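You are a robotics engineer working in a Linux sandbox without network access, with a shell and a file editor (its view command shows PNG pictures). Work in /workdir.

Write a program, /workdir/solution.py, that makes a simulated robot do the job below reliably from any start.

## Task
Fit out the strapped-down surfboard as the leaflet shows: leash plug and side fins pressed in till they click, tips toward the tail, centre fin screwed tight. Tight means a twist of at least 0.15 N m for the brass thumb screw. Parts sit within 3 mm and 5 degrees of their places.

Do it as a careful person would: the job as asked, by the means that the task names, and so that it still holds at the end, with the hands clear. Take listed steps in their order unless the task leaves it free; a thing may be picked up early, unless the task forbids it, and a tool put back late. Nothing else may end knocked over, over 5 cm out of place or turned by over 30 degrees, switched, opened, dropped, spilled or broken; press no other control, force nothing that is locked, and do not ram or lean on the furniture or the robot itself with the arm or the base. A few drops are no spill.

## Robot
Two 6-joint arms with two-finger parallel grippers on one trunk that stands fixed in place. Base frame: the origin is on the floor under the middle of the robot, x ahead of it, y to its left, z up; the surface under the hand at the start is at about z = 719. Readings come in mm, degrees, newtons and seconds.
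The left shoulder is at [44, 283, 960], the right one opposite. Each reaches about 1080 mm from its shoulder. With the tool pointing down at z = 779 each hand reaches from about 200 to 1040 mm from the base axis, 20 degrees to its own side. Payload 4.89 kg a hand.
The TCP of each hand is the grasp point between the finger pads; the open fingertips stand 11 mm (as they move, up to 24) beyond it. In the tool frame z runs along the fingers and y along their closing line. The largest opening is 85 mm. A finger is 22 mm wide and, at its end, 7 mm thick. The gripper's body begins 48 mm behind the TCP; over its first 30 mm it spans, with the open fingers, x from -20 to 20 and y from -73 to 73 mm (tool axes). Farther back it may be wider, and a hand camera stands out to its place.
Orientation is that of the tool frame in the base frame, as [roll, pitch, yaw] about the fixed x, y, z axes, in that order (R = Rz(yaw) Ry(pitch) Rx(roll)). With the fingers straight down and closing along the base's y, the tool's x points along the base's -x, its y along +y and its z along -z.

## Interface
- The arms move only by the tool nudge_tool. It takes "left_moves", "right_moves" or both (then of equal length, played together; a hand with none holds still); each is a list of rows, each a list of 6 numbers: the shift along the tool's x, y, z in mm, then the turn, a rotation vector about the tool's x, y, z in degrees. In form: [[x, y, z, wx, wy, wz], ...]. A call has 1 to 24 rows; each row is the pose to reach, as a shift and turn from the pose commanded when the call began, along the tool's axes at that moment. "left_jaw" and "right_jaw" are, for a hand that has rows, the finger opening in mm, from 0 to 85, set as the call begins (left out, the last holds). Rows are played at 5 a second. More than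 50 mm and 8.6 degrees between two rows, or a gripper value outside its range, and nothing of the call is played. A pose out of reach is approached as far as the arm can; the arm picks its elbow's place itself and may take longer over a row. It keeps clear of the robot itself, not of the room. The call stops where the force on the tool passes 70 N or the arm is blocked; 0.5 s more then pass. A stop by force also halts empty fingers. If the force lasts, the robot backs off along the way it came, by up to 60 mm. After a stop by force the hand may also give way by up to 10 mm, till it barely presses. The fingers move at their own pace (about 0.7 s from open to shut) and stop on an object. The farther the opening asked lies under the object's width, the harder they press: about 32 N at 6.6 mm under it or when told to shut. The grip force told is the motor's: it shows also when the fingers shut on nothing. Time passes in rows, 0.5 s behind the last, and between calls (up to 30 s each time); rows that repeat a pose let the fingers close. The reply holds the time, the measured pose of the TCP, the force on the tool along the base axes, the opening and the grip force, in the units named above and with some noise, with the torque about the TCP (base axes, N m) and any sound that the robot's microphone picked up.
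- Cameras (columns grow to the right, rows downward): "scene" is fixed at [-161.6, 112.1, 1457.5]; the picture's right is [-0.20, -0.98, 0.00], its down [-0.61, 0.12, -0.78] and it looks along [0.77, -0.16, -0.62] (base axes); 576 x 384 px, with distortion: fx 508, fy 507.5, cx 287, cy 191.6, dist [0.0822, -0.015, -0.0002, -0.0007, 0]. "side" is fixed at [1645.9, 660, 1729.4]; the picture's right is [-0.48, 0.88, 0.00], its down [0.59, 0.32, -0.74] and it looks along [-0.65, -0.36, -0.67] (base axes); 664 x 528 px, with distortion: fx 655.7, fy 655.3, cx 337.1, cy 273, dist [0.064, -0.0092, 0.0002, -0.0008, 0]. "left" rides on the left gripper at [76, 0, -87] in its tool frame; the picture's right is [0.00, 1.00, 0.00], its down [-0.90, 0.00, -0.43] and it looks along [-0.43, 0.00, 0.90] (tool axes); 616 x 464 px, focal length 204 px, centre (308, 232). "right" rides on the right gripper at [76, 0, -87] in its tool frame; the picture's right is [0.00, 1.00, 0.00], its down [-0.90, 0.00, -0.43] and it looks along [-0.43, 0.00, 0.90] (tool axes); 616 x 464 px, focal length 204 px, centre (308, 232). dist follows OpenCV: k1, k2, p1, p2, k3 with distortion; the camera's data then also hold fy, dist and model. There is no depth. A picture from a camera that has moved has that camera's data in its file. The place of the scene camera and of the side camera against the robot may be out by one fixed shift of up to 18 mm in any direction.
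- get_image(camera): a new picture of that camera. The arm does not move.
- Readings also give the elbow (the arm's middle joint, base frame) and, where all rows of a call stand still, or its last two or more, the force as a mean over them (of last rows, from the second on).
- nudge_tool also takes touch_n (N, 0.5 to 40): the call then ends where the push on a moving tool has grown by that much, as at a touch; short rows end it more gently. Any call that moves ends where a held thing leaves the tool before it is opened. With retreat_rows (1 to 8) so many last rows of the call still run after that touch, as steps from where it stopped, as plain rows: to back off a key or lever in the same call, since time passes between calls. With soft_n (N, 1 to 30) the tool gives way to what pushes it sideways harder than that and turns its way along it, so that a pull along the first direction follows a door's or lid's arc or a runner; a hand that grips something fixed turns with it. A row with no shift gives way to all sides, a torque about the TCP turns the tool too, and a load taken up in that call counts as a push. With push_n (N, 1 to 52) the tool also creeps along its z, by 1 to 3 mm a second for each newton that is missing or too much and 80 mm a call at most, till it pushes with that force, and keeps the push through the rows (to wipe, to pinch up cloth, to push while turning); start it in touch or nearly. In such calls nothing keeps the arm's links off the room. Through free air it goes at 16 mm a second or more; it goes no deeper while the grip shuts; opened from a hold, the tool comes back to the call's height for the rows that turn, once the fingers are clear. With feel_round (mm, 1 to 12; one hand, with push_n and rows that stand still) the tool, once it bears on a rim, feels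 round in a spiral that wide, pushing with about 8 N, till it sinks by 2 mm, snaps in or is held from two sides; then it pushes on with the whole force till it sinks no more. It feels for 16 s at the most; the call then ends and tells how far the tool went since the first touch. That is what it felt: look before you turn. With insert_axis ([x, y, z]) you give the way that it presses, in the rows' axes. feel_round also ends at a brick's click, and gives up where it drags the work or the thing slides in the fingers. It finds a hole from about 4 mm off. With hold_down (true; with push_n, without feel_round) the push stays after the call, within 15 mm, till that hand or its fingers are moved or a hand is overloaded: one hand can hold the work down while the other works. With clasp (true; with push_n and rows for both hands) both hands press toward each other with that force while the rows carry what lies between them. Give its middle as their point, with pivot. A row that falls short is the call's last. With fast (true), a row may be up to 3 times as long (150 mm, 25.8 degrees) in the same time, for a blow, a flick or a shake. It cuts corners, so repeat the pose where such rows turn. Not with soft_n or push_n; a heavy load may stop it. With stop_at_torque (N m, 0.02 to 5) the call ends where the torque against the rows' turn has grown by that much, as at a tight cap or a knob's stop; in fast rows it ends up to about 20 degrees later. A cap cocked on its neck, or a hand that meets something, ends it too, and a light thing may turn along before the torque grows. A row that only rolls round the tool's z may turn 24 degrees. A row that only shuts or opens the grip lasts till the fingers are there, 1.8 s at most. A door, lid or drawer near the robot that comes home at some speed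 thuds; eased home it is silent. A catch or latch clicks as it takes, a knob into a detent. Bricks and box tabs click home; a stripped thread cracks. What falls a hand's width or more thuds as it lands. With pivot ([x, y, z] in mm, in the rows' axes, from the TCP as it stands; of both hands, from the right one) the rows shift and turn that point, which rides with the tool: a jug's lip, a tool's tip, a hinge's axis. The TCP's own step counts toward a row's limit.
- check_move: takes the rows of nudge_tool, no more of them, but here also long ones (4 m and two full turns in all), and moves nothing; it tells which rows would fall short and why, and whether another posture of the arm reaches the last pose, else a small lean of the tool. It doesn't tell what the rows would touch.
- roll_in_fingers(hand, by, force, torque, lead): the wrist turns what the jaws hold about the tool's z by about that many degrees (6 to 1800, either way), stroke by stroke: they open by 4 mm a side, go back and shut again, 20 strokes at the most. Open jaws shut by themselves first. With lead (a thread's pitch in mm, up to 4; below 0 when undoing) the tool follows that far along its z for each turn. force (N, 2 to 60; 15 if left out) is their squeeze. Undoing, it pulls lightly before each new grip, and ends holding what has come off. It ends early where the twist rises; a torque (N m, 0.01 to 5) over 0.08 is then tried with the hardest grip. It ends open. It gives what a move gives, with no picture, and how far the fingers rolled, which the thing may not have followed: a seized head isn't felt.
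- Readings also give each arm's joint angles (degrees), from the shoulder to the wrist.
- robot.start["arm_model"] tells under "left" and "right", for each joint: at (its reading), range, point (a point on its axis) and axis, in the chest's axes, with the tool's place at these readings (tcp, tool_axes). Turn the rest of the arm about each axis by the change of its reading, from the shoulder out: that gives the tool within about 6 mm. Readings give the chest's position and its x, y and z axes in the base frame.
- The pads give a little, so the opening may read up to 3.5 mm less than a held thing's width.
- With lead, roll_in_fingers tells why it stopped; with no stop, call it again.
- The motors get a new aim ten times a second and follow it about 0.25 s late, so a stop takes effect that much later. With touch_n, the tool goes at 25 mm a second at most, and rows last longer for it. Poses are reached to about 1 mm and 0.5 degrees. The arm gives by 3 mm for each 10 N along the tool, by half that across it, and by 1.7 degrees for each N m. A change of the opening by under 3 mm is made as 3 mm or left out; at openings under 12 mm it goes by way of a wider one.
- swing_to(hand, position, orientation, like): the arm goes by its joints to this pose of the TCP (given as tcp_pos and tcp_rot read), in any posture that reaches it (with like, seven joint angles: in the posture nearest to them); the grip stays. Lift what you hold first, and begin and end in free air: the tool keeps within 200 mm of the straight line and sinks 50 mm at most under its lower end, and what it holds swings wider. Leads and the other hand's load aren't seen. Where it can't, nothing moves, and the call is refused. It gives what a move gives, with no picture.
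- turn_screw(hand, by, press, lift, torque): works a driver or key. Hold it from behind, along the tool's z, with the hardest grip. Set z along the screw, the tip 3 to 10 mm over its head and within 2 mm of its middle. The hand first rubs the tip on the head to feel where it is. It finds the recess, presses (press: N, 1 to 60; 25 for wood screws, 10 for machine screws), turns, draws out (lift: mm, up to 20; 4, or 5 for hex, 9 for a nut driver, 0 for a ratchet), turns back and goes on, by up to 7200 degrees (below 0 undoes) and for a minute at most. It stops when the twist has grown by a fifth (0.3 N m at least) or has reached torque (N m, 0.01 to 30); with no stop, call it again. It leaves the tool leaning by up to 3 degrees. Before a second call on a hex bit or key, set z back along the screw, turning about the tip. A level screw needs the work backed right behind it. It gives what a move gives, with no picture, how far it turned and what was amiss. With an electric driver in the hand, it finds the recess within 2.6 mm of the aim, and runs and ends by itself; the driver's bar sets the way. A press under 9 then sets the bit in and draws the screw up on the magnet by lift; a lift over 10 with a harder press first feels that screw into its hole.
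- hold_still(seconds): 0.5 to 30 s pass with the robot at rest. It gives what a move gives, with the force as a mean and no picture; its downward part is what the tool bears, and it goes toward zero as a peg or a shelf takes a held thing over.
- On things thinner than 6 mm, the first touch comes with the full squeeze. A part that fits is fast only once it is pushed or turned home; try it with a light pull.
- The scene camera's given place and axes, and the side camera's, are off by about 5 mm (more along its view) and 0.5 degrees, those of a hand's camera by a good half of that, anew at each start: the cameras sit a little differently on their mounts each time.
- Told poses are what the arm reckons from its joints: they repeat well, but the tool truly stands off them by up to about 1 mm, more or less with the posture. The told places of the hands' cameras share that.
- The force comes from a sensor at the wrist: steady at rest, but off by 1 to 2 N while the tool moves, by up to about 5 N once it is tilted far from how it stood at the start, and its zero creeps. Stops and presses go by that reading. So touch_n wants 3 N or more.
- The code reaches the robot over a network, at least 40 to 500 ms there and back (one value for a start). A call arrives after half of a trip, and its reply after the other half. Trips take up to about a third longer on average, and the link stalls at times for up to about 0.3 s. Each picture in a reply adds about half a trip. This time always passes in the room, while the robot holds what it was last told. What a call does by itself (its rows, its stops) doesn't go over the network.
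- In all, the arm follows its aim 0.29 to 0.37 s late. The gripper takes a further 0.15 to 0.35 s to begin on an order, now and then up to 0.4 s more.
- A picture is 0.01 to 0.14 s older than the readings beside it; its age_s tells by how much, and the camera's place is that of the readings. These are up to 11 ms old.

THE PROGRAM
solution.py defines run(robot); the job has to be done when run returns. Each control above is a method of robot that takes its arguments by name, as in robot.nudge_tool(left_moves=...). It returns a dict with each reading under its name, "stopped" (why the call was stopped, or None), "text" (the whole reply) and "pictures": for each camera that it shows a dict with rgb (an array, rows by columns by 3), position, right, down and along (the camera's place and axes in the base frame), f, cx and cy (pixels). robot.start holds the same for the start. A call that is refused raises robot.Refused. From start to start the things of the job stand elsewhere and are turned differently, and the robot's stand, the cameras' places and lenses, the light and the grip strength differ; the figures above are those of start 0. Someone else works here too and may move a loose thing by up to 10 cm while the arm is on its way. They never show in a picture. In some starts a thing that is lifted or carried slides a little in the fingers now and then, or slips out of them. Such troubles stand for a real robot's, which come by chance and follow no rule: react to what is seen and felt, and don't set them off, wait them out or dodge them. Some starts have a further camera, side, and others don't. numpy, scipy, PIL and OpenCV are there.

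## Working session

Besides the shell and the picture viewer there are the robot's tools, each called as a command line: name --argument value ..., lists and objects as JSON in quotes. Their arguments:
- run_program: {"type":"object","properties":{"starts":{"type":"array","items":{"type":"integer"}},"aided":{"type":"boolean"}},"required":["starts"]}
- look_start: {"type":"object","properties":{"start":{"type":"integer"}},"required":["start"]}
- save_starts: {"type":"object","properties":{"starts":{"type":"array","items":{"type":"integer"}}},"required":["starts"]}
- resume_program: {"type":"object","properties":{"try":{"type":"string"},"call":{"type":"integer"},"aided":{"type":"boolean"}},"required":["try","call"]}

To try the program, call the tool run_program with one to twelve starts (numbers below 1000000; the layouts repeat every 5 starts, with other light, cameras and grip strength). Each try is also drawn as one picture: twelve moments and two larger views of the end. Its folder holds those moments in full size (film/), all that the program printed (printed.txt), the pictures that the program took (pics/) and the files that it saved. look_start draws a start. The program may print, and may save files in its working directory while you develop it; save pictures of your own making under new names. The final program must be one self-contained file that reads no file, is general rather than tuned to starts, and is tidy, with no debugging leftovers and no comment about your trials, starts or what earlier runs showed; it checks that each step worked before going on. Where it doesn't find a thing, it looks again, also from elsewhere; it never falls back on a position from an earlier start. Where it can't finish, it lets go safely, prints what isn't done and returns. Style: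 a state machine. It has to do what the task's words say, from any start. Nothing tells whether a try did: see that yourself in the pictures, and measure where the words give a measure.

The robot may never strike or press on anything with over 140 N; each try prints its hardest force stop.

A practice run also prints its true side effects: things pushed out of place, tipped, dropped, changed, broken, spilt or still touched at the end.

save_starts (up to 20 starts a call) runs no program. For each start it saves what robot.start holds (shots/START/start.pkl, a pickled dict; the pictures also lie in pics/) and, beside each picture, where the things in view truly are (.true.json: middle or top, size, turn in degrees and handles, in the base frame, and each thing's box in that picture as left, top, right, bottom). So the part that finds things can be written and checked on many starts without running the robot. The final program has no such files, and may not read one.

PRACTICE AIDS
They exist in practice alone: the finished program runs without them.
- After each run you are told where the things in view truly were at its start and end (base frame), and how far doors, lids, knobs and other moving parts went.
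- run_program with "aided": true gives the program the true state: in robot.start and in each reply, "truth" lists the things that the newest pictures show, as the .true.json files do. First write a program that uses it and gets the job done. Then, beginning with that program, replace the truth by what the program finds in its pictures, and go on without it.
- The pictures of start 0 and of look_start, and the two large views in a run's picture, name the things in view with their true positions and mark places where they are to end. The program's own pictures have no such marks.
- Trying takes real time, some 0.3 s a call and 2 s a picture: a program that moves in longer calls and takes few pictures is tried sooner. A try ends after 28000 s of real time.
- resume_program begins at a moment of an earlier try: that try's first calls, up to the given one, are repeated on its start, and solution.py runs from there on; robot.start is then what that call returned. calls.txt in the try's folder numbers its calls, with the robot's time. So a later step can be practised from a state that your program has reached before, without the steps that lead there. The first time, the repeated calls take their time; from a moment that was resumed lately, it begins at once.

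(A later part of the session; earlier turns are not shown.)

```bash
cd /workdir && cat src/4_plan.py
```

```text
# ------------------------------------------------------------------------------ planning

# hold: the tool's pose in the part's frame.  The hand comes and goes along its z by `run_in`.
# Only a `firm` grip is used to press a fin home.
Grip = namedtuple("Grip", "hold opening width run_in cost firm by_edges", defaults=[True, False])
# A pose at which a part is let go, in the board's frame, with its foot `sunk` into the board.
Place = namedtuple("Place", "pose sunk final")
Move = namedtuple("Move", "cost arm grip source place")
Step = namedtuple("Step", "name shape x y")


class Part:
    def __init__(self, shape, where, slot=None):
        self.shape, self.pose, self.slot = shape, where, slot
        self.first_pose = where
        self.suspects = []
        self.fastened = self.fitted = False


def leaflet(far):
    """The steps in their order; of each pair of fins, the one beyond the centre fin comes first."""
    return [Step("leash plug", PLUG, 0, 0), Step("centre fin", TEAL, -113.1, 0), Step("thumb screw", SCREW, -201.1, 0),
            Step("far front fin", ORANGE, -300, 135 * far), Step("near front fin", ORANGE, -300, -135 * far),
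            Step("far rear fin", YELLOW, -150, 110 * far), Step("near rear fin", YELLOW, -150, -110 * far)]


def places_for(step, far):
    """A part's own place, then those from which it can be taken anew, by another grip or hand."""
    shape = step.shape
    places = [Place(pose(step.x, step.y, shape.standing), shape.depth - shape.standing, True)]
    if isinstance(shape, Round):
        lying = [where for where in resting_poses(shape, np.array([step.x - 80, -55 * far, -1]))
                 if apply(where, shape.hull)[:, 2].min() > -4]
    else:
        over_rail = pose(-130, -far * (165 - 0.53 * shape.height), 2, rx=90 * far)
        lying = [over_rail, over_rail @ pose(rz=180)]
        if step.y * far > 0:
            places.append(Place(pose(step.x, -step.y, shape.standing), places[0].sunk, False))
    return places + [Place(where, 0, False) for where in lying]


def face_grips(fin):
    """Pinches of the blade's middle or tip, leaning toward nose or tail, with the palm clear."""
    for firm, lean, turn in itertools.product((True, False), range(-60, 61, 5), (0, 180)):
        x, z, cost = (0.1, 0.62, 0) if firm else (0.34, 0.85, 220)
        hold = pose(x * fin.height, 0, z * fin.height, ry=lean) @ DOWN @ pose(rz=turn)
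        edge = apply(inv(hold), fin.hull)
        back = max(0, -38 - edge[np.abs(edge[:, 0]) < 35, 2].min())
        run_in = 30 - edge[:, 2].min() - back
        yield Grip(hold @ pose(z=-back), 26, (1.5, 9.0), run_in, cost + abs(lean) + turn / 3, firm)


def edge_grips(fin):
    """Grips across the blade's chord: deep and aslant, or square on with the very tips if it lies flat."""
    size = fin.height / ORANGE.height
    opening, width = min(85, 85 * size), (50 * size, min(80, 72 * size))
    for firm, side, turn in itertools.product((True, False), (1, -1), (90, -90)):
        lean, depth = (50, 2) if firm else (90, 3.5 - fingertip(62 * size))
        hold = pose(18 * size, 0, 62 * size, ry=20) @ pose(rx=side * lean) @ DOWN @ pose(z=depth, rz=turn)
        yield Grip(hold, opening, width, 55 + depth, 3 * lean + 20 * (side * turn > 0), firm, True)


def round_grips(shape):
    """Grips across the head from above, from aside or from below, with the fingertips off the ground."""
    tips = [(0, -13, 0), (10, -12.5, 0), (20, -11, 0), (30, -9, 1), (45, -7, 1.5),
            (90, -shape.head / 2, 6), (135, -9.5, 1.5), (150, -7, 1), (180, -4, 0)]
    for (lean, z, beyond), turn, flip in itertools.product(tips, (0, 90) if shape is PLUG else (0,), (0, 180)):
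        hold = pose(z=z, rz=turn) @ pose(ry=lean) @ DOWN @ pose(z=beyond - fingertip(24), rz=flip)
        yield Grip(hold, 38, (20.0, 27.0), 26, 2 * min(lean, 45) + turn / 6)


def grips_for(shape):
    if isinstance(shape, Fin):
        return [*face_grips(shape), *edge_grips(shape)]
    return list(round_grips(shape))


def alike(shape, where):
    """The poses that come to the same for a round part that stands on an end."""
    if isinstance(shape, Fin) or abs(where[2, 2]) < 0.9:
        return [where]
    return [where @ pose(rz=turn) for turn in range(0, 360, 180 if shape is PLUG and where[2, 2] > 0 else 20)]


class Bench:
    """What is known of the workplace, and the ways that the arms may take through it."""

    def __init__(self, arms, board):
        self.arms, self.board = arms, board
        self.rack = None
        self.parts = []

    def stock_rack(self, rack, order):
        self.rack = rack
        self.parts = [Part(fin, rack @ pose(y=y), y) for y, fin in zip(RACK_SLOTS, order)]

    def other(self, arm):
        return self.arms[1 - self.arms.index(arm)]

    @property
    def table(self):
        return self.board[2, 3] - BOARD_OVER_TABLE

    @property
    def far_side(self):
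        return -np.sign(inv(self.board)[1, 3])

    def outside(self, points):
        """How far points lie outside the board and outside the rack, seen from above."""
        x, y, _ = np.moveaxis(apply(inv(self.board), points), -1, 0)
        board = np.maximum(np.abs(y) - np.interp(x, *BOARD_PLAN), x - BOARD_PLAN[0][-1])
        x, y, _ = np.moveaxis(apply(inv(self.rack), points), -1, 0)
        return board, np.max([RACK_PLAN[0][0] - x, x - RACK_PLAN[0][1], np.abs(y) - RACK_PLAN[1][1]], axis=0)

    def ground(self, points):
        """The points of the board, the rack or the table under these."""
        off_board, off_rack = self.outside(points)
        height = np.select([off_board < 0, off_rack < 0], [self.board[2, 3], self.rack[2, 3] - 1], self.table)
        return points * (1, 1, 0) + height[..., None] * UP

    def mask(self, view, sought, point):
        """Hides the other parts in a view, where they could cover or be taken for the one sought at a point."""
        eye = view.camera[:3, 3]
        for part in self.parts:
            nearer = norm(apply(part.pose, part.shape.middle) - eye) < norm(point - eye)
            if part is not sought and (nearer or part.shape is sought.shape or isinstance(sought.shape, Round)):
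                view.hide(apply(part.pose, part.shape.crown), 2)
        return view

    def fit_loose(self, views, shape, guess):
        return fit_resting(views, shape, guess, self.ground(apply(guess, shape.middle))[2])

    def find(self, views, shape, point, half, hunches):
        """The best fit for a part that lies anyhow within `half` of a point, or else at one of these poses."""
        def plausible(fit):
            middle = apply(fit.pose, shape.middle)
            over = (middle - self.ground(middle))[2]
            return fit.count > 50 and (over > -12 or over < -55) and paint_share(views, shape, fit.pose) > 0.3

        if len(views) < 2:
            return Fit(hunches[0], 0.0, 0)
        ground = self.ground(level_grid(placed(self.board, point), half, 3))
        if isinstance(shape, Fin):
            guesses = fin_poses(views, shape, ground, self.board)
        else:
            guesses = [where for spot in round_spots(views, shape, ground)[:3] for where in resting_poses(shape, spot)]
        fits = [self.fit_loose(views, shape, guess) for guess in hunches + guesses]
        for fit in sorted(fits, key=lambda fit: -fit.count * (2 - 1 / max(fit.share, 0.01)))[:3]: print('    fit', round(fit.share, 2), fit.count, 'paint', round(paint_share(views, shape, fit.pose), 2), six(inv(self.board) @ fit.pose), round(tilt(fit.pose)))  # DBG
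        return best_of(fit if plausible(fit) else fit._replace(share=0.0) for fit in fits)

    def clearance(self, balls, ignore, arms):
        """The least room from balls to the table, board, rack, leaflet, all parts but one and these arms."""
        centres = balls[:, :3]
        x, y, z = apply(inv(self.board), centres).T
        off_board, off_rack = self.outside(centres)
        before_leaflet = 185 + 0.35 * z - self.far_side * y
        rooms = [z + BOARD_OVER_TABLE, np.max([off_board, z, -55 - z], axis=0),
                 np.maximum(off_rack, centres[:, 2] - self.rack[2, 3] + 1),
                 np.max([before_leaflet, z - 185, -130 - x], axis=0)]
        hulls = np.vstack([apply(where, part.shape.hull)
                           for part in self.parts if part is not ignore for where in [part.pose] + part.suspects])
        rooms.append(cKDTree(hulls, balanced_tree=False).query(centres)[0] - 3)
        for others in (arm.balls for arm in arms):
            rooms.append(np.min(norm(centres[:, None] - others[:, :3], axis=2) - others[:, 3], axis=1))
        return np.min(np.min(rooms, axis=0) - balls[:, 3])

    def room(self, arm, tools, opening, part=None, held=None, alone=False):
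        """The least room round the arm, and round the part if it is held and may sag, at these poses."""
        balls = [arm.posture(tool, opening).balls for tool in tools]
        if held is not None:
            sag = UP * (12 if isinstance(part.shape, Fin) else 0)
            balls += [np.insert(apply(tool @ held, part.shape.hull) - sag, 3, 3, axis=1) for tool in tools]
        return self.clearance(np.vstack(balls), part, [] if alone else [self.other(arm)])

    def way_over(self, arm, corners, floor, margin, room):
        """The lowest way over a line of poses that keeps above a floor; None if there is none."""
        stations = corners[:1]
        for corner in corners[1:]:
            stations += arm.sweep(stations[-1], corner)
        line = stations[:1] + rows_through(stations, 28)

        def lifted(tool, height):
            return arm.within_reach(raised(tool, height - tool[2, 3]), 2)

        heights = np.r_[line[0][2, 3], np.full(len(line) - 2, floor), line[-1][2, 3]]
        for i, tool in enumerate(line):
            while (lack := margin - room([lifted(tool, heights[i])])) > 0:
                heights[i] += max(lack, 6)
                if heights[i] > floor + 500:
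                    return None
        heights = np.minimum(np.maximum.accumulate(heights), np.maximum.accumulate(heights[::-1])[::-1])
        way = [*map(lifted, line, ndimage.maximum_filter(heights, 3)), corners[-1]]
        rows = rows_through(corners[:1] + way, 28)
        clear = room(rows) > min(0, room(corners[:1]) - 1) and all(arm.reaches(row, 0, 0) for row in rows[2:])
        return way if clear else None

    def route(self, arm, goal, opening, part=None, held=None):
        """A clear way to a pose, or None.  A part is carried low and along the fins, so that it could not fall far."""
        def room(tools):
            return self.room(arm, tools, opening, part, held)

        def risk(way):
            points = np.array([tool[:3, 3] for tool in [start] + way])
            drops = (points - self.ground(points))[:, 2]
            return norm(np.diff(points, axis=0), axis=1) @ (20 + drops[1:] - min(drops[0], drops[-1]))

        def over(tool, x, y):
            return placed(tool, apply(self.board, (x, y, 0)))

        def drawn_in(tool):
            return pose(*140 * unit((arm.base - tool[:3, 3]) * (1, 1, 0))) @ tool

        def ways(detours, floors, margin):
            for floor, detour in itertools.product(floors, detours):
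                if way := self.way_over(arm, [start, *detour, goal], floor, margin, room):
                    yield way

        start = arm.aim
        low, high = sorted((start[2, 3], goal[2, 3]))
        if held is not None:
            (x, y, _), (goal_x, goal_y, _) = apply(inv(self.board), [start[:3, 3], goal[:3, 3]])
            lanes = [[over(goal, min(x, 140), lane), over(goal, goal_x, lane)] for lane in (goal_y, -95, -60, 60, 95)]
            lanes += [[over(start, min(x, 160), y), *lane] for lane in lanes]
            if best := min(ways([[], *lanes], [low], 13), key=risk, default=None):
                return best
        detours = [[], [drawn_in(goal)], [drawn_in(start)], [drawn_in(start), drawn_in(goal)],
                   [arm.upright(arm.base + (520, 0, 140))]]
        return next(ways(detours, (high, low), 20), None)

    def lookout(self, arms, point, wishes, nearest, part):
        """An arm and a free pose from which its camera has a point in plain sight, about from a direction wished."""
        options = []
        for distance, slant, bearing, side in itertools.product(
                nearest + np.arange(0, 200, 60), (55, 40, 22), range(0, 360, 20), (1, -1)):
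            frame = placed(self.board, point) @ pose(rz=bearing)
            eye = apply(frame @ pose(rx=side * slant), UP * distance)
            tool = placed(frame @ pose(rx=side * max(0, slant - 38)) @ DOWN, eye)
            tool = tool @ pose(*-CAMERA + (distance / 6, 0, 0))
            astray = np.arccos(min(1, np.max(unit(np.array(wishes)) @ unit(eye - point))))
            options += [(astray + distance / 300 + np.dot(gap(arm.aim, tool), (1 / 2000, 1 / 400)), arm, tool)
                        for arm in arms]
        for _, arm, tool in sorted(options, key=lambda option: option[0]):
            if arm.reaches(tool, 12) and self.room(arm, [tool], 85) > 24:
                sight = np.linspace(point, apply(tool, CAMERA), 20)[2:]
                if self.clearance(np.insert(sight, 3, 5, axis=1), part, [self.other(arm)]) > 0 and self.route(arm, tool, 85):
                    return arm, tool
        return None

    def strain(self, arm, grip, part, where):
        """What it costs in reach and room to use a grip on a part at a pose; infinite if it can't be done."""
        tool = where @ grip.hold
        tools = [tool, tool @ pose(z=-grip.run_in / 2), tool @ pose(z=-grip.run_in), raised(tool, 26)]
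        if tool[2, 2] > 0.1 or not all(arm.reaches(each, 2) for each in tools):
            return np.inf
        room, posture = self.room(arm, tools, grip.opening, part, alone=True), arm.posture(tools[-1])
        if room < 0:
            return np.inf
        return 2 * max(0, 14 - posture.slack) + 4 * max(0, 6 - room) + abs(posture.roll) / 20

    def plan(self, part, places, shunned=(), in_hand=None):
        """The first move of the cheapest chain of moves that brings a part to the first of these places.

        shunned: poses of the tool at which grasps have failed; in_hand: the arm and grip that hold it now.
        """
        holds = list(itertools.product(self.arms, grips_for(part.shape))) + [in_hand] * bool(in_hand)
        prices = np.array([200 + grip.cost for _, grip in holds])

        def strains(where, failed=()):
            poses = alike(part.shape, where)
            table = np.array([[self.strain(arm, grip, part, each)
                               + sum(80 * np.exp(-gap(each @ grip.hold, tool)[1] / 30) for tool in failed)
                               for arm, grip in holds] for each in poses])
            return table.min(axis=0), np.array(poses)[table.argmin(axis=0)]

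        here, sources = strains(part.pose, shunned)
        if in_hand:
            here = np.r_[np.full(len(holds) - 1, np.inf), 0]
        there, targets = map(np.array, zip(*(strains(self.board @ place.pose) for place in places)))
        hops = np.min(there[:, None] + there + prices, axis=2)
        to_go = np.r_[0, np.full(len(places) - 1, np.inf)]
        for _ in range(3):
            to_go = np.minimum(to_go, np.min(hops + to_go, axis=1))
        costs = here + prices + there + to_go[:, None]
        i, j = np.unravel_index(costs.argmin(), costs.shape)
        return Move(costs[i, j], *holds[j], sources[j], places[i]._replace(pose=inv(self.board) @ targets[i, j]))
```

```bash
cd /workdir && sed -n 1,300p src/5_job.py
```

```text
# ------------------------------------------------------------------------- state machine

class State(Enum):
    SURVEY = auto()
    CALIBRATE = auto()
    STUDY_RACK = auto()
    CHOOSE = auto()
    LOCATE = auto()
    GRASP = auto()
    CARRY = auto()
    SET_DOWN = auto()
    ENTER = auto()
    PRESS_FIN = auto()
    PRESS_PLUG = auto()
    TIGHTEN = auto()
    INSPECT = auto()
    RECOVER = auto()
    SHOW = auto()
    SEARCH = auto()
    GIVE_UP = auto()
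    FINISH = auto()
    DONE = auto()


FASTENING = {PLUG: State.PRESS_PLUG, SCREW: State.TIGHTEN}
SETBACKS_PER_STEP = 10
ROUNDS_PER_STEP = 16
SEARCH_AREAS = ((140, -40), (-150, 0), (350, -70), (-420, 0), (140, 200), (-150, -200))


def search_pattern(shape):
    """The offsets at which a part's foot is tried, the nearest first."""
    if isinstance(shape, Fin):
        offsets = itertools.product((0, 1.6, -1.6), np.arange(-4, 5) * 0.7)
    else:
        offsets = [(1.1 * (i + j / 2), 0.95 * j) for i, j in itertools.product(range(-3, 4), repeat=2)]
    return sorted((offset for offset in offsets if norm(offset) < 3.4), key=norm)


class Job:
    """Each state is the method of its name; it returns the next state or raises Trouble."""

    def __init__(self, robot):
        self.link = Link(robot)
        self.arms = [Arm(self.link, name) for name in ("left", "right")]
        self.bench = None
        self.todo = leaflet(1)
        self.setbacks = self.rounds = 0
        self.shunned = []
        self.arm = self.part = self.grip = self.place = None
        self.site = None    # the board's pose as the working hand finds it round the place
        self.held = None    # the part's pose in the tool frame
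        self.clicks = 0     # how many had been heard before the part was entered

    def run(self):
        state = State.SURVEY
        while state is not State.DONE:
            try:
                state = getattr(self, state.name.lower())()
            except Trouble as trouble:
                print(f"{state.name}: {trouble}")
                state = self.after_trouble_in(state)
        print("Not done: " + ", ".join(step.name for step in self.todo) if self.todo else "All parts are fitted.")

    def after_trouble_in(self, state):
        self.setbacks += 1
        if state is State.FINISH:
            return State.DONE
        if state is State.GIVE_UP:
            return State.FINISH
        if self.setbacks > SETBACKS_PER_STEP:
            return State.GIVE_UP
        return state if self.part is None else State.RECOVER

    # ---- moves that several states share

    def way_to(self, arm, goal, *load):
        way = self.bench.route(arm, goal, *load)
        if way is None:
            raise Trouble(f"there is no clear way for the {arm.name} arm")
        return way

    def travel(self, arm, goal, jaw):
        """Takes an empty hand to a pose; while a part is astray, it feels its way down."""
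        way = self.way_to(arm, goal, max(jaw, arm.opening))
        if self.part and self.part.suspects:
            arm.glide(*way[:-1], jaw=jaw)
            arm.glide(goal, step=10, touch=8)
        else:
            arm.glide(*way, jaw=jaw)

    def park(self, arm):
        rest = arm.upright(arm.base + (390, arm.side * 180, 140))
        if gap(arm.aim, rest)[0] > 20:
            self.travel(arm, rest, arm.opening)

    def look_from(self, arm, tool, jaw=85):
        if self.held is None:
            self.park(self.bench.other(arm))
        self.travel(arm, tool, jaw)
        return arm.look()

    def look_at(self, point, frame, bearings, slant, nearest):
        """Yields a free hand's view of a point for each choice of bearings in a level frame, if there is one."""
        arms = [arm for arm in self.arms if self.held is None or arm is not self.arm]
        for choice in bearings:
            wishes = [(frame @ pose(rz=bearing) @ pose(ry=slant))[:3, 2] for bearing in choice]
            if lookout := self.bench.lookout(arms, point, wishes, nearest, self.part):
                yield self.look_from(*lookout)

    def holding(self):
        return self.held is not None and self.grip.width[0] < self.arm.opening < self.grip.width[1]

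    def check_hold(self):
        if not self.holding():
            raise Trouble(f"the {self.part.shape.name} is not in the fingers")

    def lift(self, height):
        self.arm.glide(self.arm.within_reach(raised(self.arm.aim, height), 1), step=5)

    def bring(self, tool):
        """Carries the held part to a pose of the tool."""
        arm = self.arm
        self.park(self.bench.other(arm))
        arm.glide(*self.way_to(arm, arm.within_reach(tool, 2), arm.opening, self.part, self.held), step=30)
        self.check_hold()

    def let_go(self):
        arm = self.arm
        self.part.pose, self.held = arm.tool @ self.held, None
        arm.set_jaw(self.grip.opening)
        arm.glide(arm.within_reach(arm.aim @ pose(z=-self.grip.run_in), 1), step=12)

    def tool_for(self, depth, offset=(0, 0)):
        """The pose of the tool that has the held part's foot this deep at its place."""
        return self.site @ pose(*offset, self.place.sunk - depth) @ self.place.pose @ inv(self.held)

    def foot(self):
        """The offset and the depth of the held part's foot at its place."""
        x, y, z = apply(inv(self.site) @ self.arm.tool @ self.held, -UP * self.part.shape.depth)
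        return (x, y) - self.place.pose[:2, 3], -z

    def bear_down(self, enough):
        """Presses harder step by step, keeping the tool over one spot, till enough() or 50 N; then eases off."""
        arm = self.arm
        spot = arm.tool[:3, 3]
        for _ in range(30):
            drift = (arm.tool[:3, 3] - spot)[:2] * (arm.force[2] > 6)
            arm.move(pose(*(-0.6 * drift), -2.5) @ arm.aim, step=1.3)
            print('   press', (arm.tool[:3, 3] - spot) @ self.site[:3, :3], 'tool over mouth', round(arm.tool[2, 3] - self.site[2, 3], 1), 'F', arm.force @ self.site[:3, :3], arm.opening)  # DBG
            done = enough()
            if done or arm.force[2] > 50:
                break
        arm.move(placed(arm.aim, (*spot[:2], arm.tool[2, 3])), step=4)
        return done

    # ---- finding the work

    def survey(self):
        """Finds the board and the rack roughly, in the first pictures or else from other places."""
        arms = {arm.name: arm for arm in self.arms}
        pictures = self.link.robot.start["pictures"]
        if self.setbacks:
            for arm in self.arms:
                out = (380 + 90 * (self.setbacks % 3), arm.side * (-80 + 160 * (self.setbacks % 2)), 220)
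                tool = arm.upright(arm.base + out)
                arm.glide(raised(arm.aim, max(0, tool[2, 3] - arm.aim[2, 3])), tool)
            pictures = {name: self.link.call("get_image", camera=name)["pictures"][name] for name in pictures}
        views = [View(picture, arms.get(name)) for name, picture in pictures.items()]
        fits = [fit for fit in (find_board(view, self.arms[0].base[2] - 150) for view in views) if fit]
        if not fits:
            raise Trouble("the board's fin boxes are not in sight")
        bench = Bench(self.arms, max(fits, key=lambda fit: fit.count).pose)
        for view in views:
            view.balance(bench.board)
        around = bench.board @ pose(100, 0, RACK_OVER_TABLE - BOARD_OVER_TABLE)
        rack, order, score = find_rack(views, around, 450, 6, range(-180, 180, 10))
        print('survey', len(fits), score, six(inv(bench.board) @ rack))  # DBG
        if score < 0.15:
            raise Trouble("the rack of fins is not in sight")
        bench.stock_rack(rack, order)
        self.bench, self.todo = bench, leaflet(bench.far_side)
        return State.CALIBRATE

    def calibrate(self):
        """Finds each hand camera's true seat, and the board's pose, from views of the flanges."""
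        bench = self.bench
        boards = {}
        for arm in sorted(self.arms, key=lambda arm: -norm(arm.base - bench.rack[:3, 3])):
            over = apply(bench.board, (-140 + 10 * self.setbacks, -30 * bench.far_side, 170 + 5 * self.setbacks))
            middle = arm.within_reach(placed(DOWN, over), 35)[:3, 3]
            tools = [arm.upright(middle - UP * drop, roll)
                     for drop, roll in ((0, -50), (0, 120), (115, 120), (115, 30), (115, -60))]
            tools += [arm.upright(middle - UP * 170) @ pose(rx=lean) @ pose(z=-130) for lean in (-28, 28)]
            views = [self.look_from(arm, arm.within_reach(tool, 15)) for tool in tools]
            first = find_board(views[0], bench.board[2, 3]) or find_board(views[1], bench.board[2, 3])
            mount, fit = fit_mount(views, first.pose if first else bench.board)
            print(arm.name, six(mount).round(2), round(fit.share, 2), fit.count, six(fit.pose).round(2))  # DBG
            if fit.share < 0.8 or fit.count < 600:
                raise Trouble(f"the {arm.name} camera's views of the board do not agree")
            arm.mount, arm.calibrated, bench.board = mount, True, fit.pose
            arm.gains = views[1].balance(bench.board)
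            boards[arm] = fit.pose
        bench.board = between(*boards.values(), 0.5)
        for arm, board in boards.items():
            arm.bias = apply(board - bench.board, (-140, 0, 0))
            arm.aim = pose(*-arm.bias) @ arm.aim
        return State.STUDY_RACK

    def study_rack(self):
        """Finds the rack, its fins, the plug and the screw from close above."""
        bench = self.bench
        arm = min(self.arms, key=lambda arm: norm(arm.base - bench.rack[:3, 3]))
        around = placed(bench.board, (*bench.rack[:2, 3], bench.table + RACK_OVER_TABLE))
        tools = [around @ pose(-20 - 10 * self.setbacks, y, 190 + 15 * self.setbacks) @ DOWN for y in (-120, 0, 110)]
        tools = [arm.rolled(tool, np.clip(arm.posture(tool).roll, -150, 150)) for tool in tools]
        views = [self.look_from(arm, arm.within_reach(tool, 15)) for tool in tools]
        rack, order, score = find_rack(views, around, 90 + 30 * self.setbacks, 3, range(-180, 180, 4))
        fit = fit_rack(views, rack, dict(zip(RACK_SLOTS, order)), (6, 6, 0.3, 0, 0, 2), (7, 4, 2))
        print(arm.name, 'rack', score, six(inv(rack) @ fit.pose), fit.share, six(inv(bench.board) @ fit.pose))  # DBG
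        if score < 0.15 or fit.share < 0.55:
            raise Trouble("the fins in the rack are not made out")
        bench.stock_rack(fit.pose, order)
        for view, part in itertools.product(views, bench.parts):
            view.hide(apply(part.pose, part.shape.crown), 2)
        for shape in (PLUG, SCREW):
            found = bench.find(views, shape, bench.rack[:3, 3], 240, [bench.rack @ pose(*RACK_SCREW)])
            bench.parts.append(Part(shape, found.pose))
        self.setbacks = 0
        return State.CHOOSE

    # ---- fetching

    @property
    def seat(self):
        """Where the present step's part ends, in the board's frame."""
        step = self.todo[0]
        return pose(step.x, step.y, step.shape.seated)

    def stands_in(self):
        """Whether the plug or the screw stands in its mouth, a loose plug with its bar along the board."""
        shape, offset = self.part.shape, inv(self.bench.board @ self.seat) @ self.part.pose
        turned = shape is PLUG and offset[2, 3] > 8 and abs(wrap(heading(offset[:3, 0]), 180)) > 3
        inside = norm(offset[:2, 3]) < 3 and offset[2, 3] + shape.seated < shape.standing + 3 and tilt(offset) < 10
        return isinstance(shape, Round) and inside and not turned

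    def choose(self):
        """Ticks off a step whose part is home; else picks the part, arm, grip and place for the next move."""
        if not self.todo:
            return State.FINISH
        bench, step = self.bench, self.todo[0]
        parts = [part for part in bench.parts if part.shape is step.shape and not part.fitted]
        parts = [part for part in parts if part.slot is None] or parts
        self.part = parts[0]
        offset = inv(bench.board @ self.seat) @ self.part.pose
        if self.part.fastened and norm(offset[:3, 3]) < 3 and tilt(offset) < 4:
            self.part.fitted, self.setbacks, self.rounds, self.shunned = True, 0, 0, []
            self.todo.pop(0)
            return State.CHOOSE
        self.rounds += 1
        if self.rounds > ROUNDS_PER_STEP:
            return State.GIVE_UP
        if self.stands_in():
            return FASTENING[step.shape]
        places = places_for(step, bench.far_side)
        for allowed in (places[:1], places):
            plans = [(bench.plan(part, allowed, self.shunned), part) for part in parts]
            move, self.part = min(plans, key=lambda plan: plan[0].cost)
            if move.cost < np.inf:
                _, self.arm, self.grip, self.part.pose, self.place = move
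                print(step.name, self.arm.name, 'cost', round(move.cost), 'slot', self.part.slot, 'grip', six(self.grip.hold @ DOWN), self.grip.firm, 'to', six(self.place.pose), self.place.final)  # DBG
                return State.LOCATE
        raise Trouble(f"no hand can bring the {step.shape.name} to its place")

    def locate(self):
        """Brings the open hand up to the part and sees where that is now."""
        arm, grip, part, bench = self.arm, self.grip, self.part, self.bench
        self.shunned.append(part.pose @ grip.hold)
        ready = grip.hold @ pose(z=-grip.run_in)
        if isinstance(part.shape, Round):
            views = []
            for height in (65, 0):
                tool = arm.within_reach(raised(part.pose @ ready, height), 1)
                views.append(self.look_from(arm, tool, grip.opening))
                fit = bench.fit_loose(views, part.shape, part.pose)
                print('  located', six(inv(part.pose) @ fit.pose), round(fit.share, 2), expect(part, fit.pose), truth_of(part))  # DBG
                if fit.share < 0.55:
                    raise Trouble(f"the {part.shape.name} is no longer where it was")
                part.pose = fit.pose
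        else:
            view = self.look_from(arm, part.pose @ ready, grip.opening)
            if part.slot is not None:
                stock = {other.slot: other.shape for other in bench.parts if other.slot is not None}
                fit = fit_rack([view], bench.rack, stock, (1, 1, 0.3, 0, 0, 0.2), (3, 2))
                print('  located', six(inv(part.pose) @ fit.pose @ pose(y=part.slot)), round(fit.share, 2), fit.count)  # DBG
                part.pose = fit.pose @ pose(y=part.slot)
        return State.GRASP
```

```bash
cd /workdir && sed -n 300,540p src/5_job.py
```

```text
    def grasp(self):
        """Shuts the fingers on the part and lifts it clear."""
        arm, grip, part = self.arm, self.grip, self.part
        self.held, part.slot = inv(grip.hold), None
        if not arm.move(part.pose @ grip.hold, step=5, touch=6):
            raise Trouble(f"the hand met something at the {part.shape.name}")
        offset = six(inv(arm.tool) @ part.pose @ grip.hold)
        self.held = pose(*(offset * (1, 0, 1, 0, 1, 0))) @ self.held
        arm.set_jaw(0)
        print('  shut', arm.opening, arm.read('gripper_force'), arm.force, six(inv(arm.aim) @ arm.tool))  # DBG
        self.check_hold()
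        self.shunned.pop()
        part.fastened = False
        self.lift(26)
        return State.CARRY

    def carry(self):
        """Brings the part over its place, and sees where exactly that is."""
        arm, shape, bench = self.arm, self.part.shape, self.bench
        self.site = bench.board
        self.bring(self.tool_for(-40))
        arm.glide(self.tool_for(-20), step=5, touch=5)
        view = arm.look()
        self.check_hold()
        if self.grip.by_edges:
            fit = fit_part([view], shape, arm.tool @ self.held, (3, 1, 2, 0.5, 4, 0.3), (8, 4, 2))
            print('  in hand', six(inv(arm.tool @ self.held) @ fit.pose), round(fit.share, 2))  # DBG
            self.held = inv(arm.tool) @ fit.pose
        print('  expect', expect(self.part, arm.tool @ self.held), arm.opening, truth_of(self.part, arm.tool @ self.held))  # DBG
        if not self.place.sunk:
            return State.SET_DOWN
        view.hide(apply(arm.tool @ self.held, shape.hull), 2)
        self.site = board_near(view, bench.board, self.place.pose)
        if shape is SCREW:
            hole = ring_edges((*self.seat[:2, 3], -1.5), 2.3, 24)
            fit = fit_pose([(view, hole, any_edge)], self.site, (1, 0.5, 0, 0, 0, 0), (3, 2))
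            print('  hole', six(inv(self.site) @ fit.pose), round(fit.share, 2), fit.count)  # DBG
            self.site = fit.pose
        return State.ENTER

    def set_down(self):
        """Lays the part on the board, to take it anew."""
        self.arm.move(self.tool_for(-4), step=3, touch=4)
        self.arm.move(self.tool_for(0), step=0.8, touch=3)
        self.let_go()
        return State.SEARCH

    # ---- fitting

    def enter(self):
        """Lowers the part's foot into the mouth; where it meets the rim, it is tried a little beside."""
        arm, shape = self.arm, self.part.shape
        self.clicks, rim = self.link.clicks(), 0.0
        for offset in search_pattern(shape):
            if arm.move(self.tool_for(rim - 1.5, offset), step=2, touch=4, rest=3) and norm(arm.force[:2]) < 2.2:
                arm.move(self.tool_for(rim + shape.entry + 1.5, offset), step=0.8, touch=3, rest=3)
                walled_in = False
            else:
                walled_in = norm(offset) > 0 and norm(arm.force[:2]) > 1.2 * abs(arm.force[2])
            self.check_hold()
            at, sunk = self.foot()
            print('   aim', np.array(offset), 'at', at, round(sunk, 1), 'F', arm.force @ self.site[:3, :3], walled_in)  # DBG
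            if walled_in or sunk > min(rim, 0) + shape.entry:
                break
            rim = sunk
            if rim < (-2.5 if isinstance(shape, Fin) else -12):
                raise Trouble(f"the {shape.name} touches too early")
        else:
            raise Trouble(f"the {shape.name} does not go in")
        self.site = pose(*0.2 * arm.force[:2]) @ self.site @ pose(*at)
        arm.move(self.tool_for(sunk + 0.5), rest=3)
        if isinstance(shape, Fin):
            return State.PRESS_FIN
        self.let_go()
        return FASTENING[shape]

    def press_fin(self):
        """Presses a side fin till it clicks and the centre fin till it bottoms; one to be taken anew is only stood in."""
        arm, part = self.arm, self.part
        home = self.place.final and self.grip.firm
        clicks = self.clicks + (home and part.shape is not TEAL)
        arm.move(self.tool_for(11), step=2, touch=5, rest=3)
        print('   deep', self.foot(), arm.force)  # DBG
        if not self.bear_down(lambda: self.link.clicks() >= clicks and arm.force[2] > (12 if home else 1.5)):
            raise Trouble(f"the {part.shape.name} did not go home")
        part.fastened = home
        self.let_go()
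        return State.INSPECT

    def measure(self, view, where):
        """Sees how the part sits in its mouth, which leaves it little play but in height.  False if it is not made out."""
        bench, part, shape = self.bench, self.part, self.part.shape
        self.site = board_near(view, bench.board, where)
        play = (2, 0.3, 3, 0.3, 3, 0) if isinstance(shape, Fin) else (0.3, 0.3, 3, 0, 0, 0)
        fit = best_of(fit_part([view], shape, self.site @ pose(*where[:2, 3], height), play, (6, 3, 2), floor=self.site[2, 3])
                      for height in (shape.standing, shape.seated))
        if shape is PLUG:
            fit = fit._replace(pose=fit.pose @ pose(rz=bar_turn([view], fit.pose)))
        print('  sits', shape.name, six(inv(self.site @ pose(*where[:2, 3], shape.seated)) @ fit.pose), round(fit.share, 2), fit.count, view.arm.name, six(inv(fit.pose) @ view.camera)[:3], truth_of(part, fit.pose))  # DBG
        made_out = fit.share > 0.55 and fit.count > 20
        if made_out:
            part.pose = bench.board @ inv(self.site) @ fit.pose
        return made_out

    def stand_over(self):
        """Sets the hand that reaches best upright over the plug or screw, and sees how that stands."""
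        shape = self.part.shape
        tool = self.bench.board @ pose(*self.seat[:2, 3], shape.standing + fingertip(36) + 10) @ DOWN
        self.arm = max(self.arms, key=lambda arm: min(8, arm.posture(tool).slack) + (arm is self.arm))
        if not self.measure(self.look_from(self.arm, tool, 36), self.seat):
            raise Trouble(f"the {shape.name} does not stand in its place")

    def press_plug(self):
        """Presses the plug with the shut fingers till it clicks and lies low."""
        self.stand_over()
        if not self.stands_in():
            return State.CHOOSE
        arm = self.arm
        home = self.site @ self.seat @ pose(z=fingertip(0)) @ DOWN
        arm.set_jaw(0)
        arm.move(raised(home, -5), step=2, touch=3)
        self.bear_down(lambda: self.link.clicks() > self.clicks and arm.force[2] > 20)
        self.part.fastened = arm.tool[2, 3] - home[2, 3] < 2
        print('   proud', arm.tool[2, 3] - home[2, 3])  # DBG
        self.lift(40)
        if not self.part.fastened:
            raise Trouble("the leash plug did not go home")
        return State.INSPECT

    def tighten(self):
        """Rolls the screw in the fingers till the twist is well over what counts as tight."""
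        self.stand_over()
        if not self.stands_in():
            return State.CHOOSE
        arm = self.arm
        arm.glide(self.site @ self.seat @ pose(z=fingertip(24) - 4.2) @ DOWN, step=4, touch=5)
        for _ in range(6):
            stopped = self.link.call("roll_in_fingers", hand=arm.name, by=720, force=20, torque=0.25, lead=0.4)["stopped"]
            print('   roll', self.link.readings.get('fingers rolled'), stopped, arm.tool[2, 3] - self.site[2, 3], arm.force)  # DBG
            if stopped:
                break
        self.part.fastened = "rose to the torque" in str(stopped)
        arm.reset_aim()
        self.lift(25)
        if not self.part.fastened:
            raise Trouble("the thumb screw did not come tight")
        return State.INSPECT

    def inspect(self):
        """Looks at the part from aside, and from other sides if need be, to measure how it sits in its mouth."""
        bench, part = self.bench, self.part
        where = self.seat if part.fastened else self.place.pose
        part.pose = bench.board @ where
        middle = apply(part.pose, part.shape.core).mean(axis=0)
        if not any(self.measure(view, where) for view in self.look_at(middle, bench.board, ((90, -90), (60,), (-120,)), 55, 170)):
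            raise Trouble(f"the {part.shape.name} is not seen in its place")
        return State.CHOOSE

    # ---- setbacks and the end

    def recover(self):
        """Frees the hand after a setback, and has the part looked at anew, in the fingers or where it lies."""
        self.link.call("hold_still", seconds=2)
        for arm in self.arms:
            arm.reset_aim()
        if self.holding():
            return State.SHOW
        if self.held is not None:
            self.let_go()
        return State.SEARCH

    def show(self):
        """Has the other hand's camera look at the held part, to learn how it now sits in the fingers."""
        arm, part, shape, bench = self.arm, self.part, self.part.shape, self.bench
        foot = apply(arm.tool @ self.held, -UP * shape.depth)
        self.lift(max(5, 45 - (foot - bench.ground(foot))[2]))
        part.pose = arm.tool @ self.held
        closing = pose(rz=heading(arm.tool[:3, 1]))
        views = list(self.look_at(apply(part.pose, -UP * 25), closing, ((25, 205), (-25, 155)), 55, 170))
        for view in views:
            view.hide_hand(arm)
        views.append(arm.look())
        self.check_hold()
        play = (8, 3, 8, 4, 8, 4) if self.grip.by_edges else (8, 0, 8, 0, 8, 0)
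        fit = best_of(fit_part(views, shape, raised(part.pose, -sag), play, (18, 12, 6, 3, 2), arm.tool)
                      for sag in (0, 12, 25))
        print('  shown', six(inv(part.pose) @ fit.pose), round(fit.share, 2), fit.count, len(views), expect(part, fit.pose), truth_of(part, fit.pose))  # DBG
        if fit.share < 0.5:
            raise Trouble(f"the {shape.name} is not made out in the fingers")
        self.held = inv(arm.tool) @ fit.pose
        self.grip = self.grip._replace(hold=inv(self.held))
        self.place = bench.plan(part, places_for(self.todo[0], bench.far_side), in_hand=(arm, self.grip)).place
        return State.CARRY

    def search(self):
        """Seeks the part from three sides, round its last place and then all over; a find is confirmed from close by."""
        bench, part, shape = self.bench, self.part, self.part.shape

        def find_round(point, half, slant, nearest):
            views = [bench.mask(view, part, point)
                     for view in self.look_at(point, bench.board, ((110,), (0,), (-110,)), slant, nearest)]
            fit = bench.find(views, shape, point, half, [part.suspects[-1], part.first_pose, bench.board @ self.seat])
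            print('  found' if half > 100 else 'Found', shape.name, round(fit.share, 2), fit.count, apply(inv(bench.board) @ fit.pose, shape.middle).round(), expect(part, fit.pose), truth_of(part, fit.pose))  # DBG
            part.suspects += [fit.pose] * (fit.share > 0.45)
            return fit.share

        part.slot, part.suspects = None, part.suspects + [part.pose]
        areas = apply(bench.board, [(x, y * bench.far_side, 0) for x, y in SEARCH_AREAS])
        for x, y, _ in (part.pose[:3, 3], *areas):
            if find_round(np.array([x, y, bench.board[2, 3] + 30]), 270, 30, 290) > 0.45:
                if find_round(apply(part.suspects[-1], shape.middle), 60, 42, 170) > 0.62:
                    part.pose, part.suspects = part.suspects[-1], []
                    return State.CHOOSE
        print(f"The {shape.name} is nowhere to be seen.")
        return State.GIVE_UP

    def give_up(self):
        """Lowers what is still held till it rests on the bare table, and lets go."""
        if self.holding():
            spot = self.bench.ground(apply(self.bench.board, (140, 0, 0)))
            self.lift(26)
            under = self.arm.aim[2, 3] - apply(self.arm.aim @ self.held, self.part.shape.hull)[:, 2].min()
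            self.bring(placed(self.arm.aim, spot + UP * (under + 110)))
            self.arm.move(raised(self.arm.aim, -115), step=4, touch=4)
        if self.held is not None:
            self.let_go()
        return State.FINISH

    def finish(self):
        """Takes both hands clear of the work."""
        for arm in self.arms if self.bench else ():
            self.park(arm)
        return State.DONE


def run(robot):
    Job(robot).run()
```

```bash
cd /workdir && cat dev/build.sh dev/wrap.py dev/ed.py dev/off.py dev/t_plan.py; ls dev runs | head -100
```

```text
#!/bin/bash
# build.sh [final | extra files]
cd /workdir
if [ "$1" = final ]; then cat src/*.py | grep -v '# DBG$' > solution.py; else cat src/*.py "$@" dev/wrap.py > solution.py; fi
python3 -c "
import ast;ast.parse(open('solution.py').read());exec(open('solution.py').read(),{})" && wc -l solution.py


# ======================= development wrapper (not part of the final program)
import pickle as _pk, traceback as _tb, re as _re
np.set_printoptions(precision=2, suppress=True, linewidth=200)
_run = run
class _Rec:
    def __init__(s, robot):
        s._r = robot; s.start = robot.start; s.Refused = robot.Refused; s.log = []; s.truth = robot.start.get('truth'); s.n = 0
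        s._keep('start', {}, robot.start)
    def _keep(s, name, kw, r):
        d = dict(r)
        d['pictures'] = {k: {**p, 'rgb': cv2.imencode('.png', np.asarray(p['rgb']))[1].tobytes()} for k, p in r.get('pictures', {}).items()}
        s.log.append((name, kw, d, _STATE[0]))
    def __getattr__(s, name):
        def f(**kw):
            s.n += 1
            try:
                r = getattr(s._r, name)(**kw)
            except s.Refused as e:
                s.log.append((name, kw, str(e), _STATE[0])); raise
            s._keep(name, kw, r)
            if name == 'get_image' and r.get('truth'): s.truth = r['truth']
            x = [l for l in r['text'].split('\n') if _re.match('heard|stopped', l)]
            if x: print('      #%d' % s.n, name, [l[:150] for l in x])
            return r
        return f
_STATE = ['']
REC = [None]
def truth_of(part, near=None):
    T = [t for t in (REC[0].truth or []) if part.shape.name in t['name']]
    if near is not None and T: T = [min(T, key=lambda t: norm(np.array(t['centre']) - apply(near, part.shape.hull).mean(0)))]
    return ' '.join('T%s y%d t%d f%d' % (np.array(t['centre'], int), t['yaw'], t['tilt'], t['foot_top_z'][0]) for t in T)
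def expect(part, where):
    h = part.shape.hull
    return 'E%s y%.1f t%.1f f%.1f' % (apply(where, (h.max(0) + h.min(0)) / 2).round(1), heading(where[:3, 0]), tilt(where), apply(where, h)[:, 2].min())
import builtins as _b
_LINES = []
def print(*a):
    line = ' '.join(str(x) for x in a); _LINES.append(line)
    if _re.match(r'[A-Z]|  shown', line) or _re.search('thud|crack|force on the tool passed|blocked|left the', line): _b.print(line[:1500 if 'Traceback' in line else 220])
def _wrap_state(name):
    f = getattr(Job, name)
    def g(self):
        _STATE[0] = name
        if name not in QUIET: print('== #%d t=%.0f %s' % (REC[0].n, self.link.readings['t'], name))
        return f(self)
    setattr(Job, name, g)
QUIET = ()
for _s in State:
    if hasattr(Job, _s.name.lower()): _wrap_state(_s.name.lower())
def run(robot):
    REC[0] = rec = _Rec(robot)
    try:
        _run(rec)
    except Exception:
        print(_tb.format_exc())
    finally:
        open('dbg.txt', 'w').write('\n'.join(_LINES) + '\n')
        _b.print('snaps', sum('snap' in l for l in _LINES), 'tight', sum('rose to the torque' in l and '#' in l for l in _LINES))
        _pk.dump(rec.log, open('log.pkl', 'wb'))

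def sub(f,a,b):
    s=open(f).read(); assert s.count(a)==1,(f,a,s.count(a)); open(f,'w').write(s.replace(a,b))
def cut(f,a,b,new):
    s=open(f).read(); i=s.index(a); j=s.index(b,i) if b else len(s); open(f,'w').write(s[:i]+new+s[j:])
BASE,ARM,VIS,PLAN,JOB=('/workdir/src/'+f for f in ('1_base.py','2_arm.py','3_vision.py','4_plan.py','5_job.py'))
import sys,pickle,json,time,types,glob
for f in sorted(glob.glob('/workdir/src/*.py')): exec(compile(open(f).read(),f,'exec'))
np.set_printoptions(precision=2,suppress=True,linewidth=170)
def save(f,im): cv2.imwrite(f,np.ascontiguousarray(np.clip(im,0,255).astype(np.uint8)[...,::-1]))
def overlay(view,pts,scale=2,crop=None,col=(0,255,0)):
    px=view.project(pts); im=view.rgb.copy(); im[view.hidden>0]=im[view.hidden>0]*0.7+(0,0,40)
    x0=y0=0
    if crop:
        c=np.median(px,axis=0).astype(int); x0=int(np.clip(c[0]-crop,0,im.shape[1]-2*crop)); y0=int(np.clip(c[1]-crop,0,im.shape[0]-2*crop)); im=im[y0:y0+2*crop,x0:x0+2*crop]
    im=np.ascontiguousarray(np.clip(cv2.resize(im,None,fx=scale,fy=scale,interpolation=cv2.INTER_CUBIC),0,255).astype(np.uint8))
    for p in (px-(x0,y0)+0.5)*scale-0.5:
        if abs(p).max()<1e4: cv2.circle(im,(int(round(p[0])),int(round(p[1]))),1,col,-1)
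    return im
def tile(ims,cols):
    h=max(i.shape[0] for i in ims); w=max(i.shape[1] for i in ims)
    ims=[np.pad(i,((0,h-i.shape[0]),(0,w-i.shape[1]),(0,0))) for i in ims]
    while len(ims)%cols: ims.append(ims[0]*0)
    return np.vstack([np.hstack(ims[i:i+cols]) for i in range(0,len(ims),cols)])
def old_views(run,mount=(0.3,-3.7,-1.2,0,-0.39,0)):
    s=pickle.load(open('/workdir/shots/0/start.pkl','rb')); link=Link(types.SimpleNamespace(start=s)); arms={n:Arm(link,n) for n in('left','right')}
    arms['left'].mount=pose(*mount); arms['left'].calibrated=True
    V=[]
    for d in pickle.load(open(f'/workdir/runs/{run}_start0/shots.pkl','rb')):
        link.readings=d['reading']; v=View(d,arms[d['hand']]); v.tag=d['tag']; v.truth=d['truth']; v.reading=d['reading']; V.append(v)
    return V,arms
def load(run):
    log=pickle.load(open(glob.glob(f'/workdir/runs/{run}/log.pkl')[0],'rb'))
    for n,kw,r,st in log:
        if isinstance(r,dict):
            for p in r['pictures'].values(): p['rgb']=cv2.imdecode(np.frombuffer(p['rgb'],np.uint8),1)
    return log
class End(BaseException): pass
class Replay:
    class Refused(Exception): pass
    def __init__(s,log,upto=None): s.log=log; s.start=log[0][2]; s.n=0; s.upto=upto or len(log)-1
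    def __getattr__(s,name):
        def f(**kw):
            s.n+=1
            if s.n>s.upto or s.log[s.n][0]!=name: raise End(s.n)
            if isinstance(s.log[s.n][2],str): raise s.Refused(s.log[s.n][2])
            return s.log[s.n][2]
        return f
def views_of(run):
    """all views of a run, with the mounts that it printed"""
    import re
    log=load(run); link=Link(types.SimpleNamespace(start=log[0][2])); arms={n:Arm(link,n) for n in('left','right')}; V={}; boards={}
    for l in open((glob.glob(f'/workdir/runs/{run}/dbg.txt')+[f'/workdir/runs/{run}/printed.txt'])[0]):
        m=re.match(r'(left|right) \[(.*?)\].*\[(.*?)\]',l)
        if m: a=arms[m[1]]; a.mount=pose(*map(float,m[2].split()[:6])); a.calibrated=True; boards[m[1]]=pose(*map(float,m[3].split()))
    k={'left':0,'right':0}
    for i,(n,kw,r,st) in enumerate(log):
        if isinstance(r,str): continue
        if 'left_tcp_pos' in r: link.readings=r
        if n=='get_image':
            c=kw['camera']; v=View(r['pictures'][c],arms.get(c)); v.state=st; v.truth=r.get('truth'); v.name=c; v.n=i; V[i]=v
            if c in k:
                k[c]+=1
                if k[c]==2 and c in boards: v.balance(boards[c]); arms[c].gains=v.gains
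    return V,boards,log
def truth_of(*a): return ''
def expect(*a): return ''
def replay(run,upto=None,quiet=True,stop_at_trouble=0):
    """runs the job on a log; returns the job and the traceback frames' locals at the n-th trouble"""
    import io,contextlib
    log=load(run); job=Job(Replay(log,upto)); state=State.SURVEY; k=0; frames={}
    with contextlib.redirect_stdout(io.StringIO() if quiet else sys.stdout):
        while state is not State.DONE:
            try: state=getattr(job,state.name.lower())()
            except (Trouble,End) as e:
                k+=1
                if isinstance(e,End) or k==stop_at_trouble:
                    tb=e.__traceback__
                    while tb: frames[tb.tb_frame.f_code.co_name]=dict(tb.tb_frame.f_locals); tb=tb.tb_next
                    break
                state=job.after_trouble_in(state)
    return job,frames
def why(b,arm,goal,opening,part=None,held=None):
    start=arm.aim; print('start',six(start),'goal',six(goal))
    st=[start]+arm.sweep(start,goal)
    for t in [start]+rows_through(st,60):
        p=arm.posture(t); print('  ',t[:3,3],t[:3,2],'slack %.0f roll %.0f'%(p.slack,p.roll),p.easy,'room %.0f'%b.room(arm,[t],opening,part,held))
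exec(open('/workdir/dev/off.py').read())
def world(i):
    s=pickle.load(open(f'/workdir/shots/{i}/start.pkl','rb')); link=Link(types.SimpleNamespace(start=s)); arms=[Arm(link,n) for n in('left','right')]
    T={t['name']:t for t in json.load(open(f'/workdir/shots/{i}/pics/000_scene.true.json'))['things']}; t=T['teal centre fin']
    K=pose(*t['centre'],rz=t['yaw'])@pose(8.5,0,-60); B=K@pose(-355.5,69,71.7)
    b=Bench(arms,B); b.stock_rack(K,(YELLOW,ORANGE,TEAL,YELLOW,ORANGE))
    b.parts+=[Part(PLUG,K@pose(-95,-40,17)),Part(SCREW,K@pose(*RACK_SCREW))]
    for a in arms: park(a)
    return b
def park(a): a.aim=a.upright(a.base+(390,a.side*180,140))
def chain(b,step,parts,verbose=True):
    places=places_for(step,b.far_side); out=[]
    for k in range(5):
        t0=time.time()
        for a in b.arms: park(a)
        for allowed in (places[:1],places):
            move,part=min([(b.plan(p,allowed),p) for p in parts],key=lambda x:x[0].cost)
            if move.cost<np.inf: break
        else: return out+['NOPLAN']
        parts=[part]; c,arm,g,part.pose,place=move; part.slot=None; t1=time.time()
        try:
            b.route(arm,part.pose@g.hold@pose(z=-g.run_in),85)
            arm.aim=arm.within_reach(raised(part.pose@g.hold,26),1)
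            r=b.route(arm,arm.within_reach(raised(b.board@place.pose@g.hold,40+place.sunk),2),np.mean(g.width),part,inv(g.hold))
        except Trouble as e: return out+['NOROUTE%d'%(gap(arm.aim,part.pose@g.hold)[0]<50)]
        part.pose=b.board@place.pose; t2=time.time()
        arm.aim=arm.within_reach(part.pose@g.hold@pose(z=-g.run_in),1)
        top=apply(part.pose,part.shape.core).mean(axis=0)
        lk=b.lookout(b.arms,top,[(b.board@pose(rz=x)@pose(ry=55))[:3,2] for x in (90,-90)],170,part)
        if verbose: print('  ',step.name,arm.name,'cost',round(c),'grip',six(g.hold@DOWN).round(),'to',six(place.pose).round(),'top',round(max(x[2,3] for x in r)-b.board[2,3]),'look',lk and (lk[0].name,apply(inv(part.pose)@lk[1],CAMERA).round()),'%.1f %.1f %.1f'%(t1-t0,t2-t1,time.time()-t2))
        out.append('%s%d%s'%(arm.name[0],g.cost,'' if place.final else '>s' if place.sunk else '>g'))
        if place.final and g.firm: return out
    return out+['LOOP']
if __name__=='__main__':
  for i in range(5):
    b=world(i); print('layout',i)
    for step in leaflet(b.far_side):
        parts=[p for p in b.parts if p.shape is step.shape and not p.fitted]
        o=chain(b,step,parts)
        if o[-1][0] in 'NL': print(o)
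        [p for p in parts if p.slot is None][0].fitted=True
dev:
build.sh
e1.py
e2.py
e3.py
e4.py
e5.py
ed.py
lib0.py
mont.py
off.py
t1.py
t2.py
t3.py
t4.py
t5.py
t6.py
t_drop.py
t_plan.py
t_round.py
t_start.py
vis0.py
wrap.py
x0.pkl

runs:
002_start0
003_start0
004_start0
005_start0
006_start0
007_start0
008_start0
008_start2
008_start3
008_start4
009_start0
010_start1
010_start2
010_start3
010_start4
011_start10
011_start11
011_start12
011_start13
011_start3
011_start5
011_start6
011_start7
011_start8
011_start9
012_start14
012_start15
012_start16
012_start17
012_start18
012_start19
013_start20
013_start21
013_start22
013_start23
013_start24
013_start25
013_start26
013_start27
013_start28
013_start29
013_start30
013_start31
014_start16
014_start25
014_start28
014_start31
015_start16
015_start19
015_start20
015_start25
015_start28
015_start31
```

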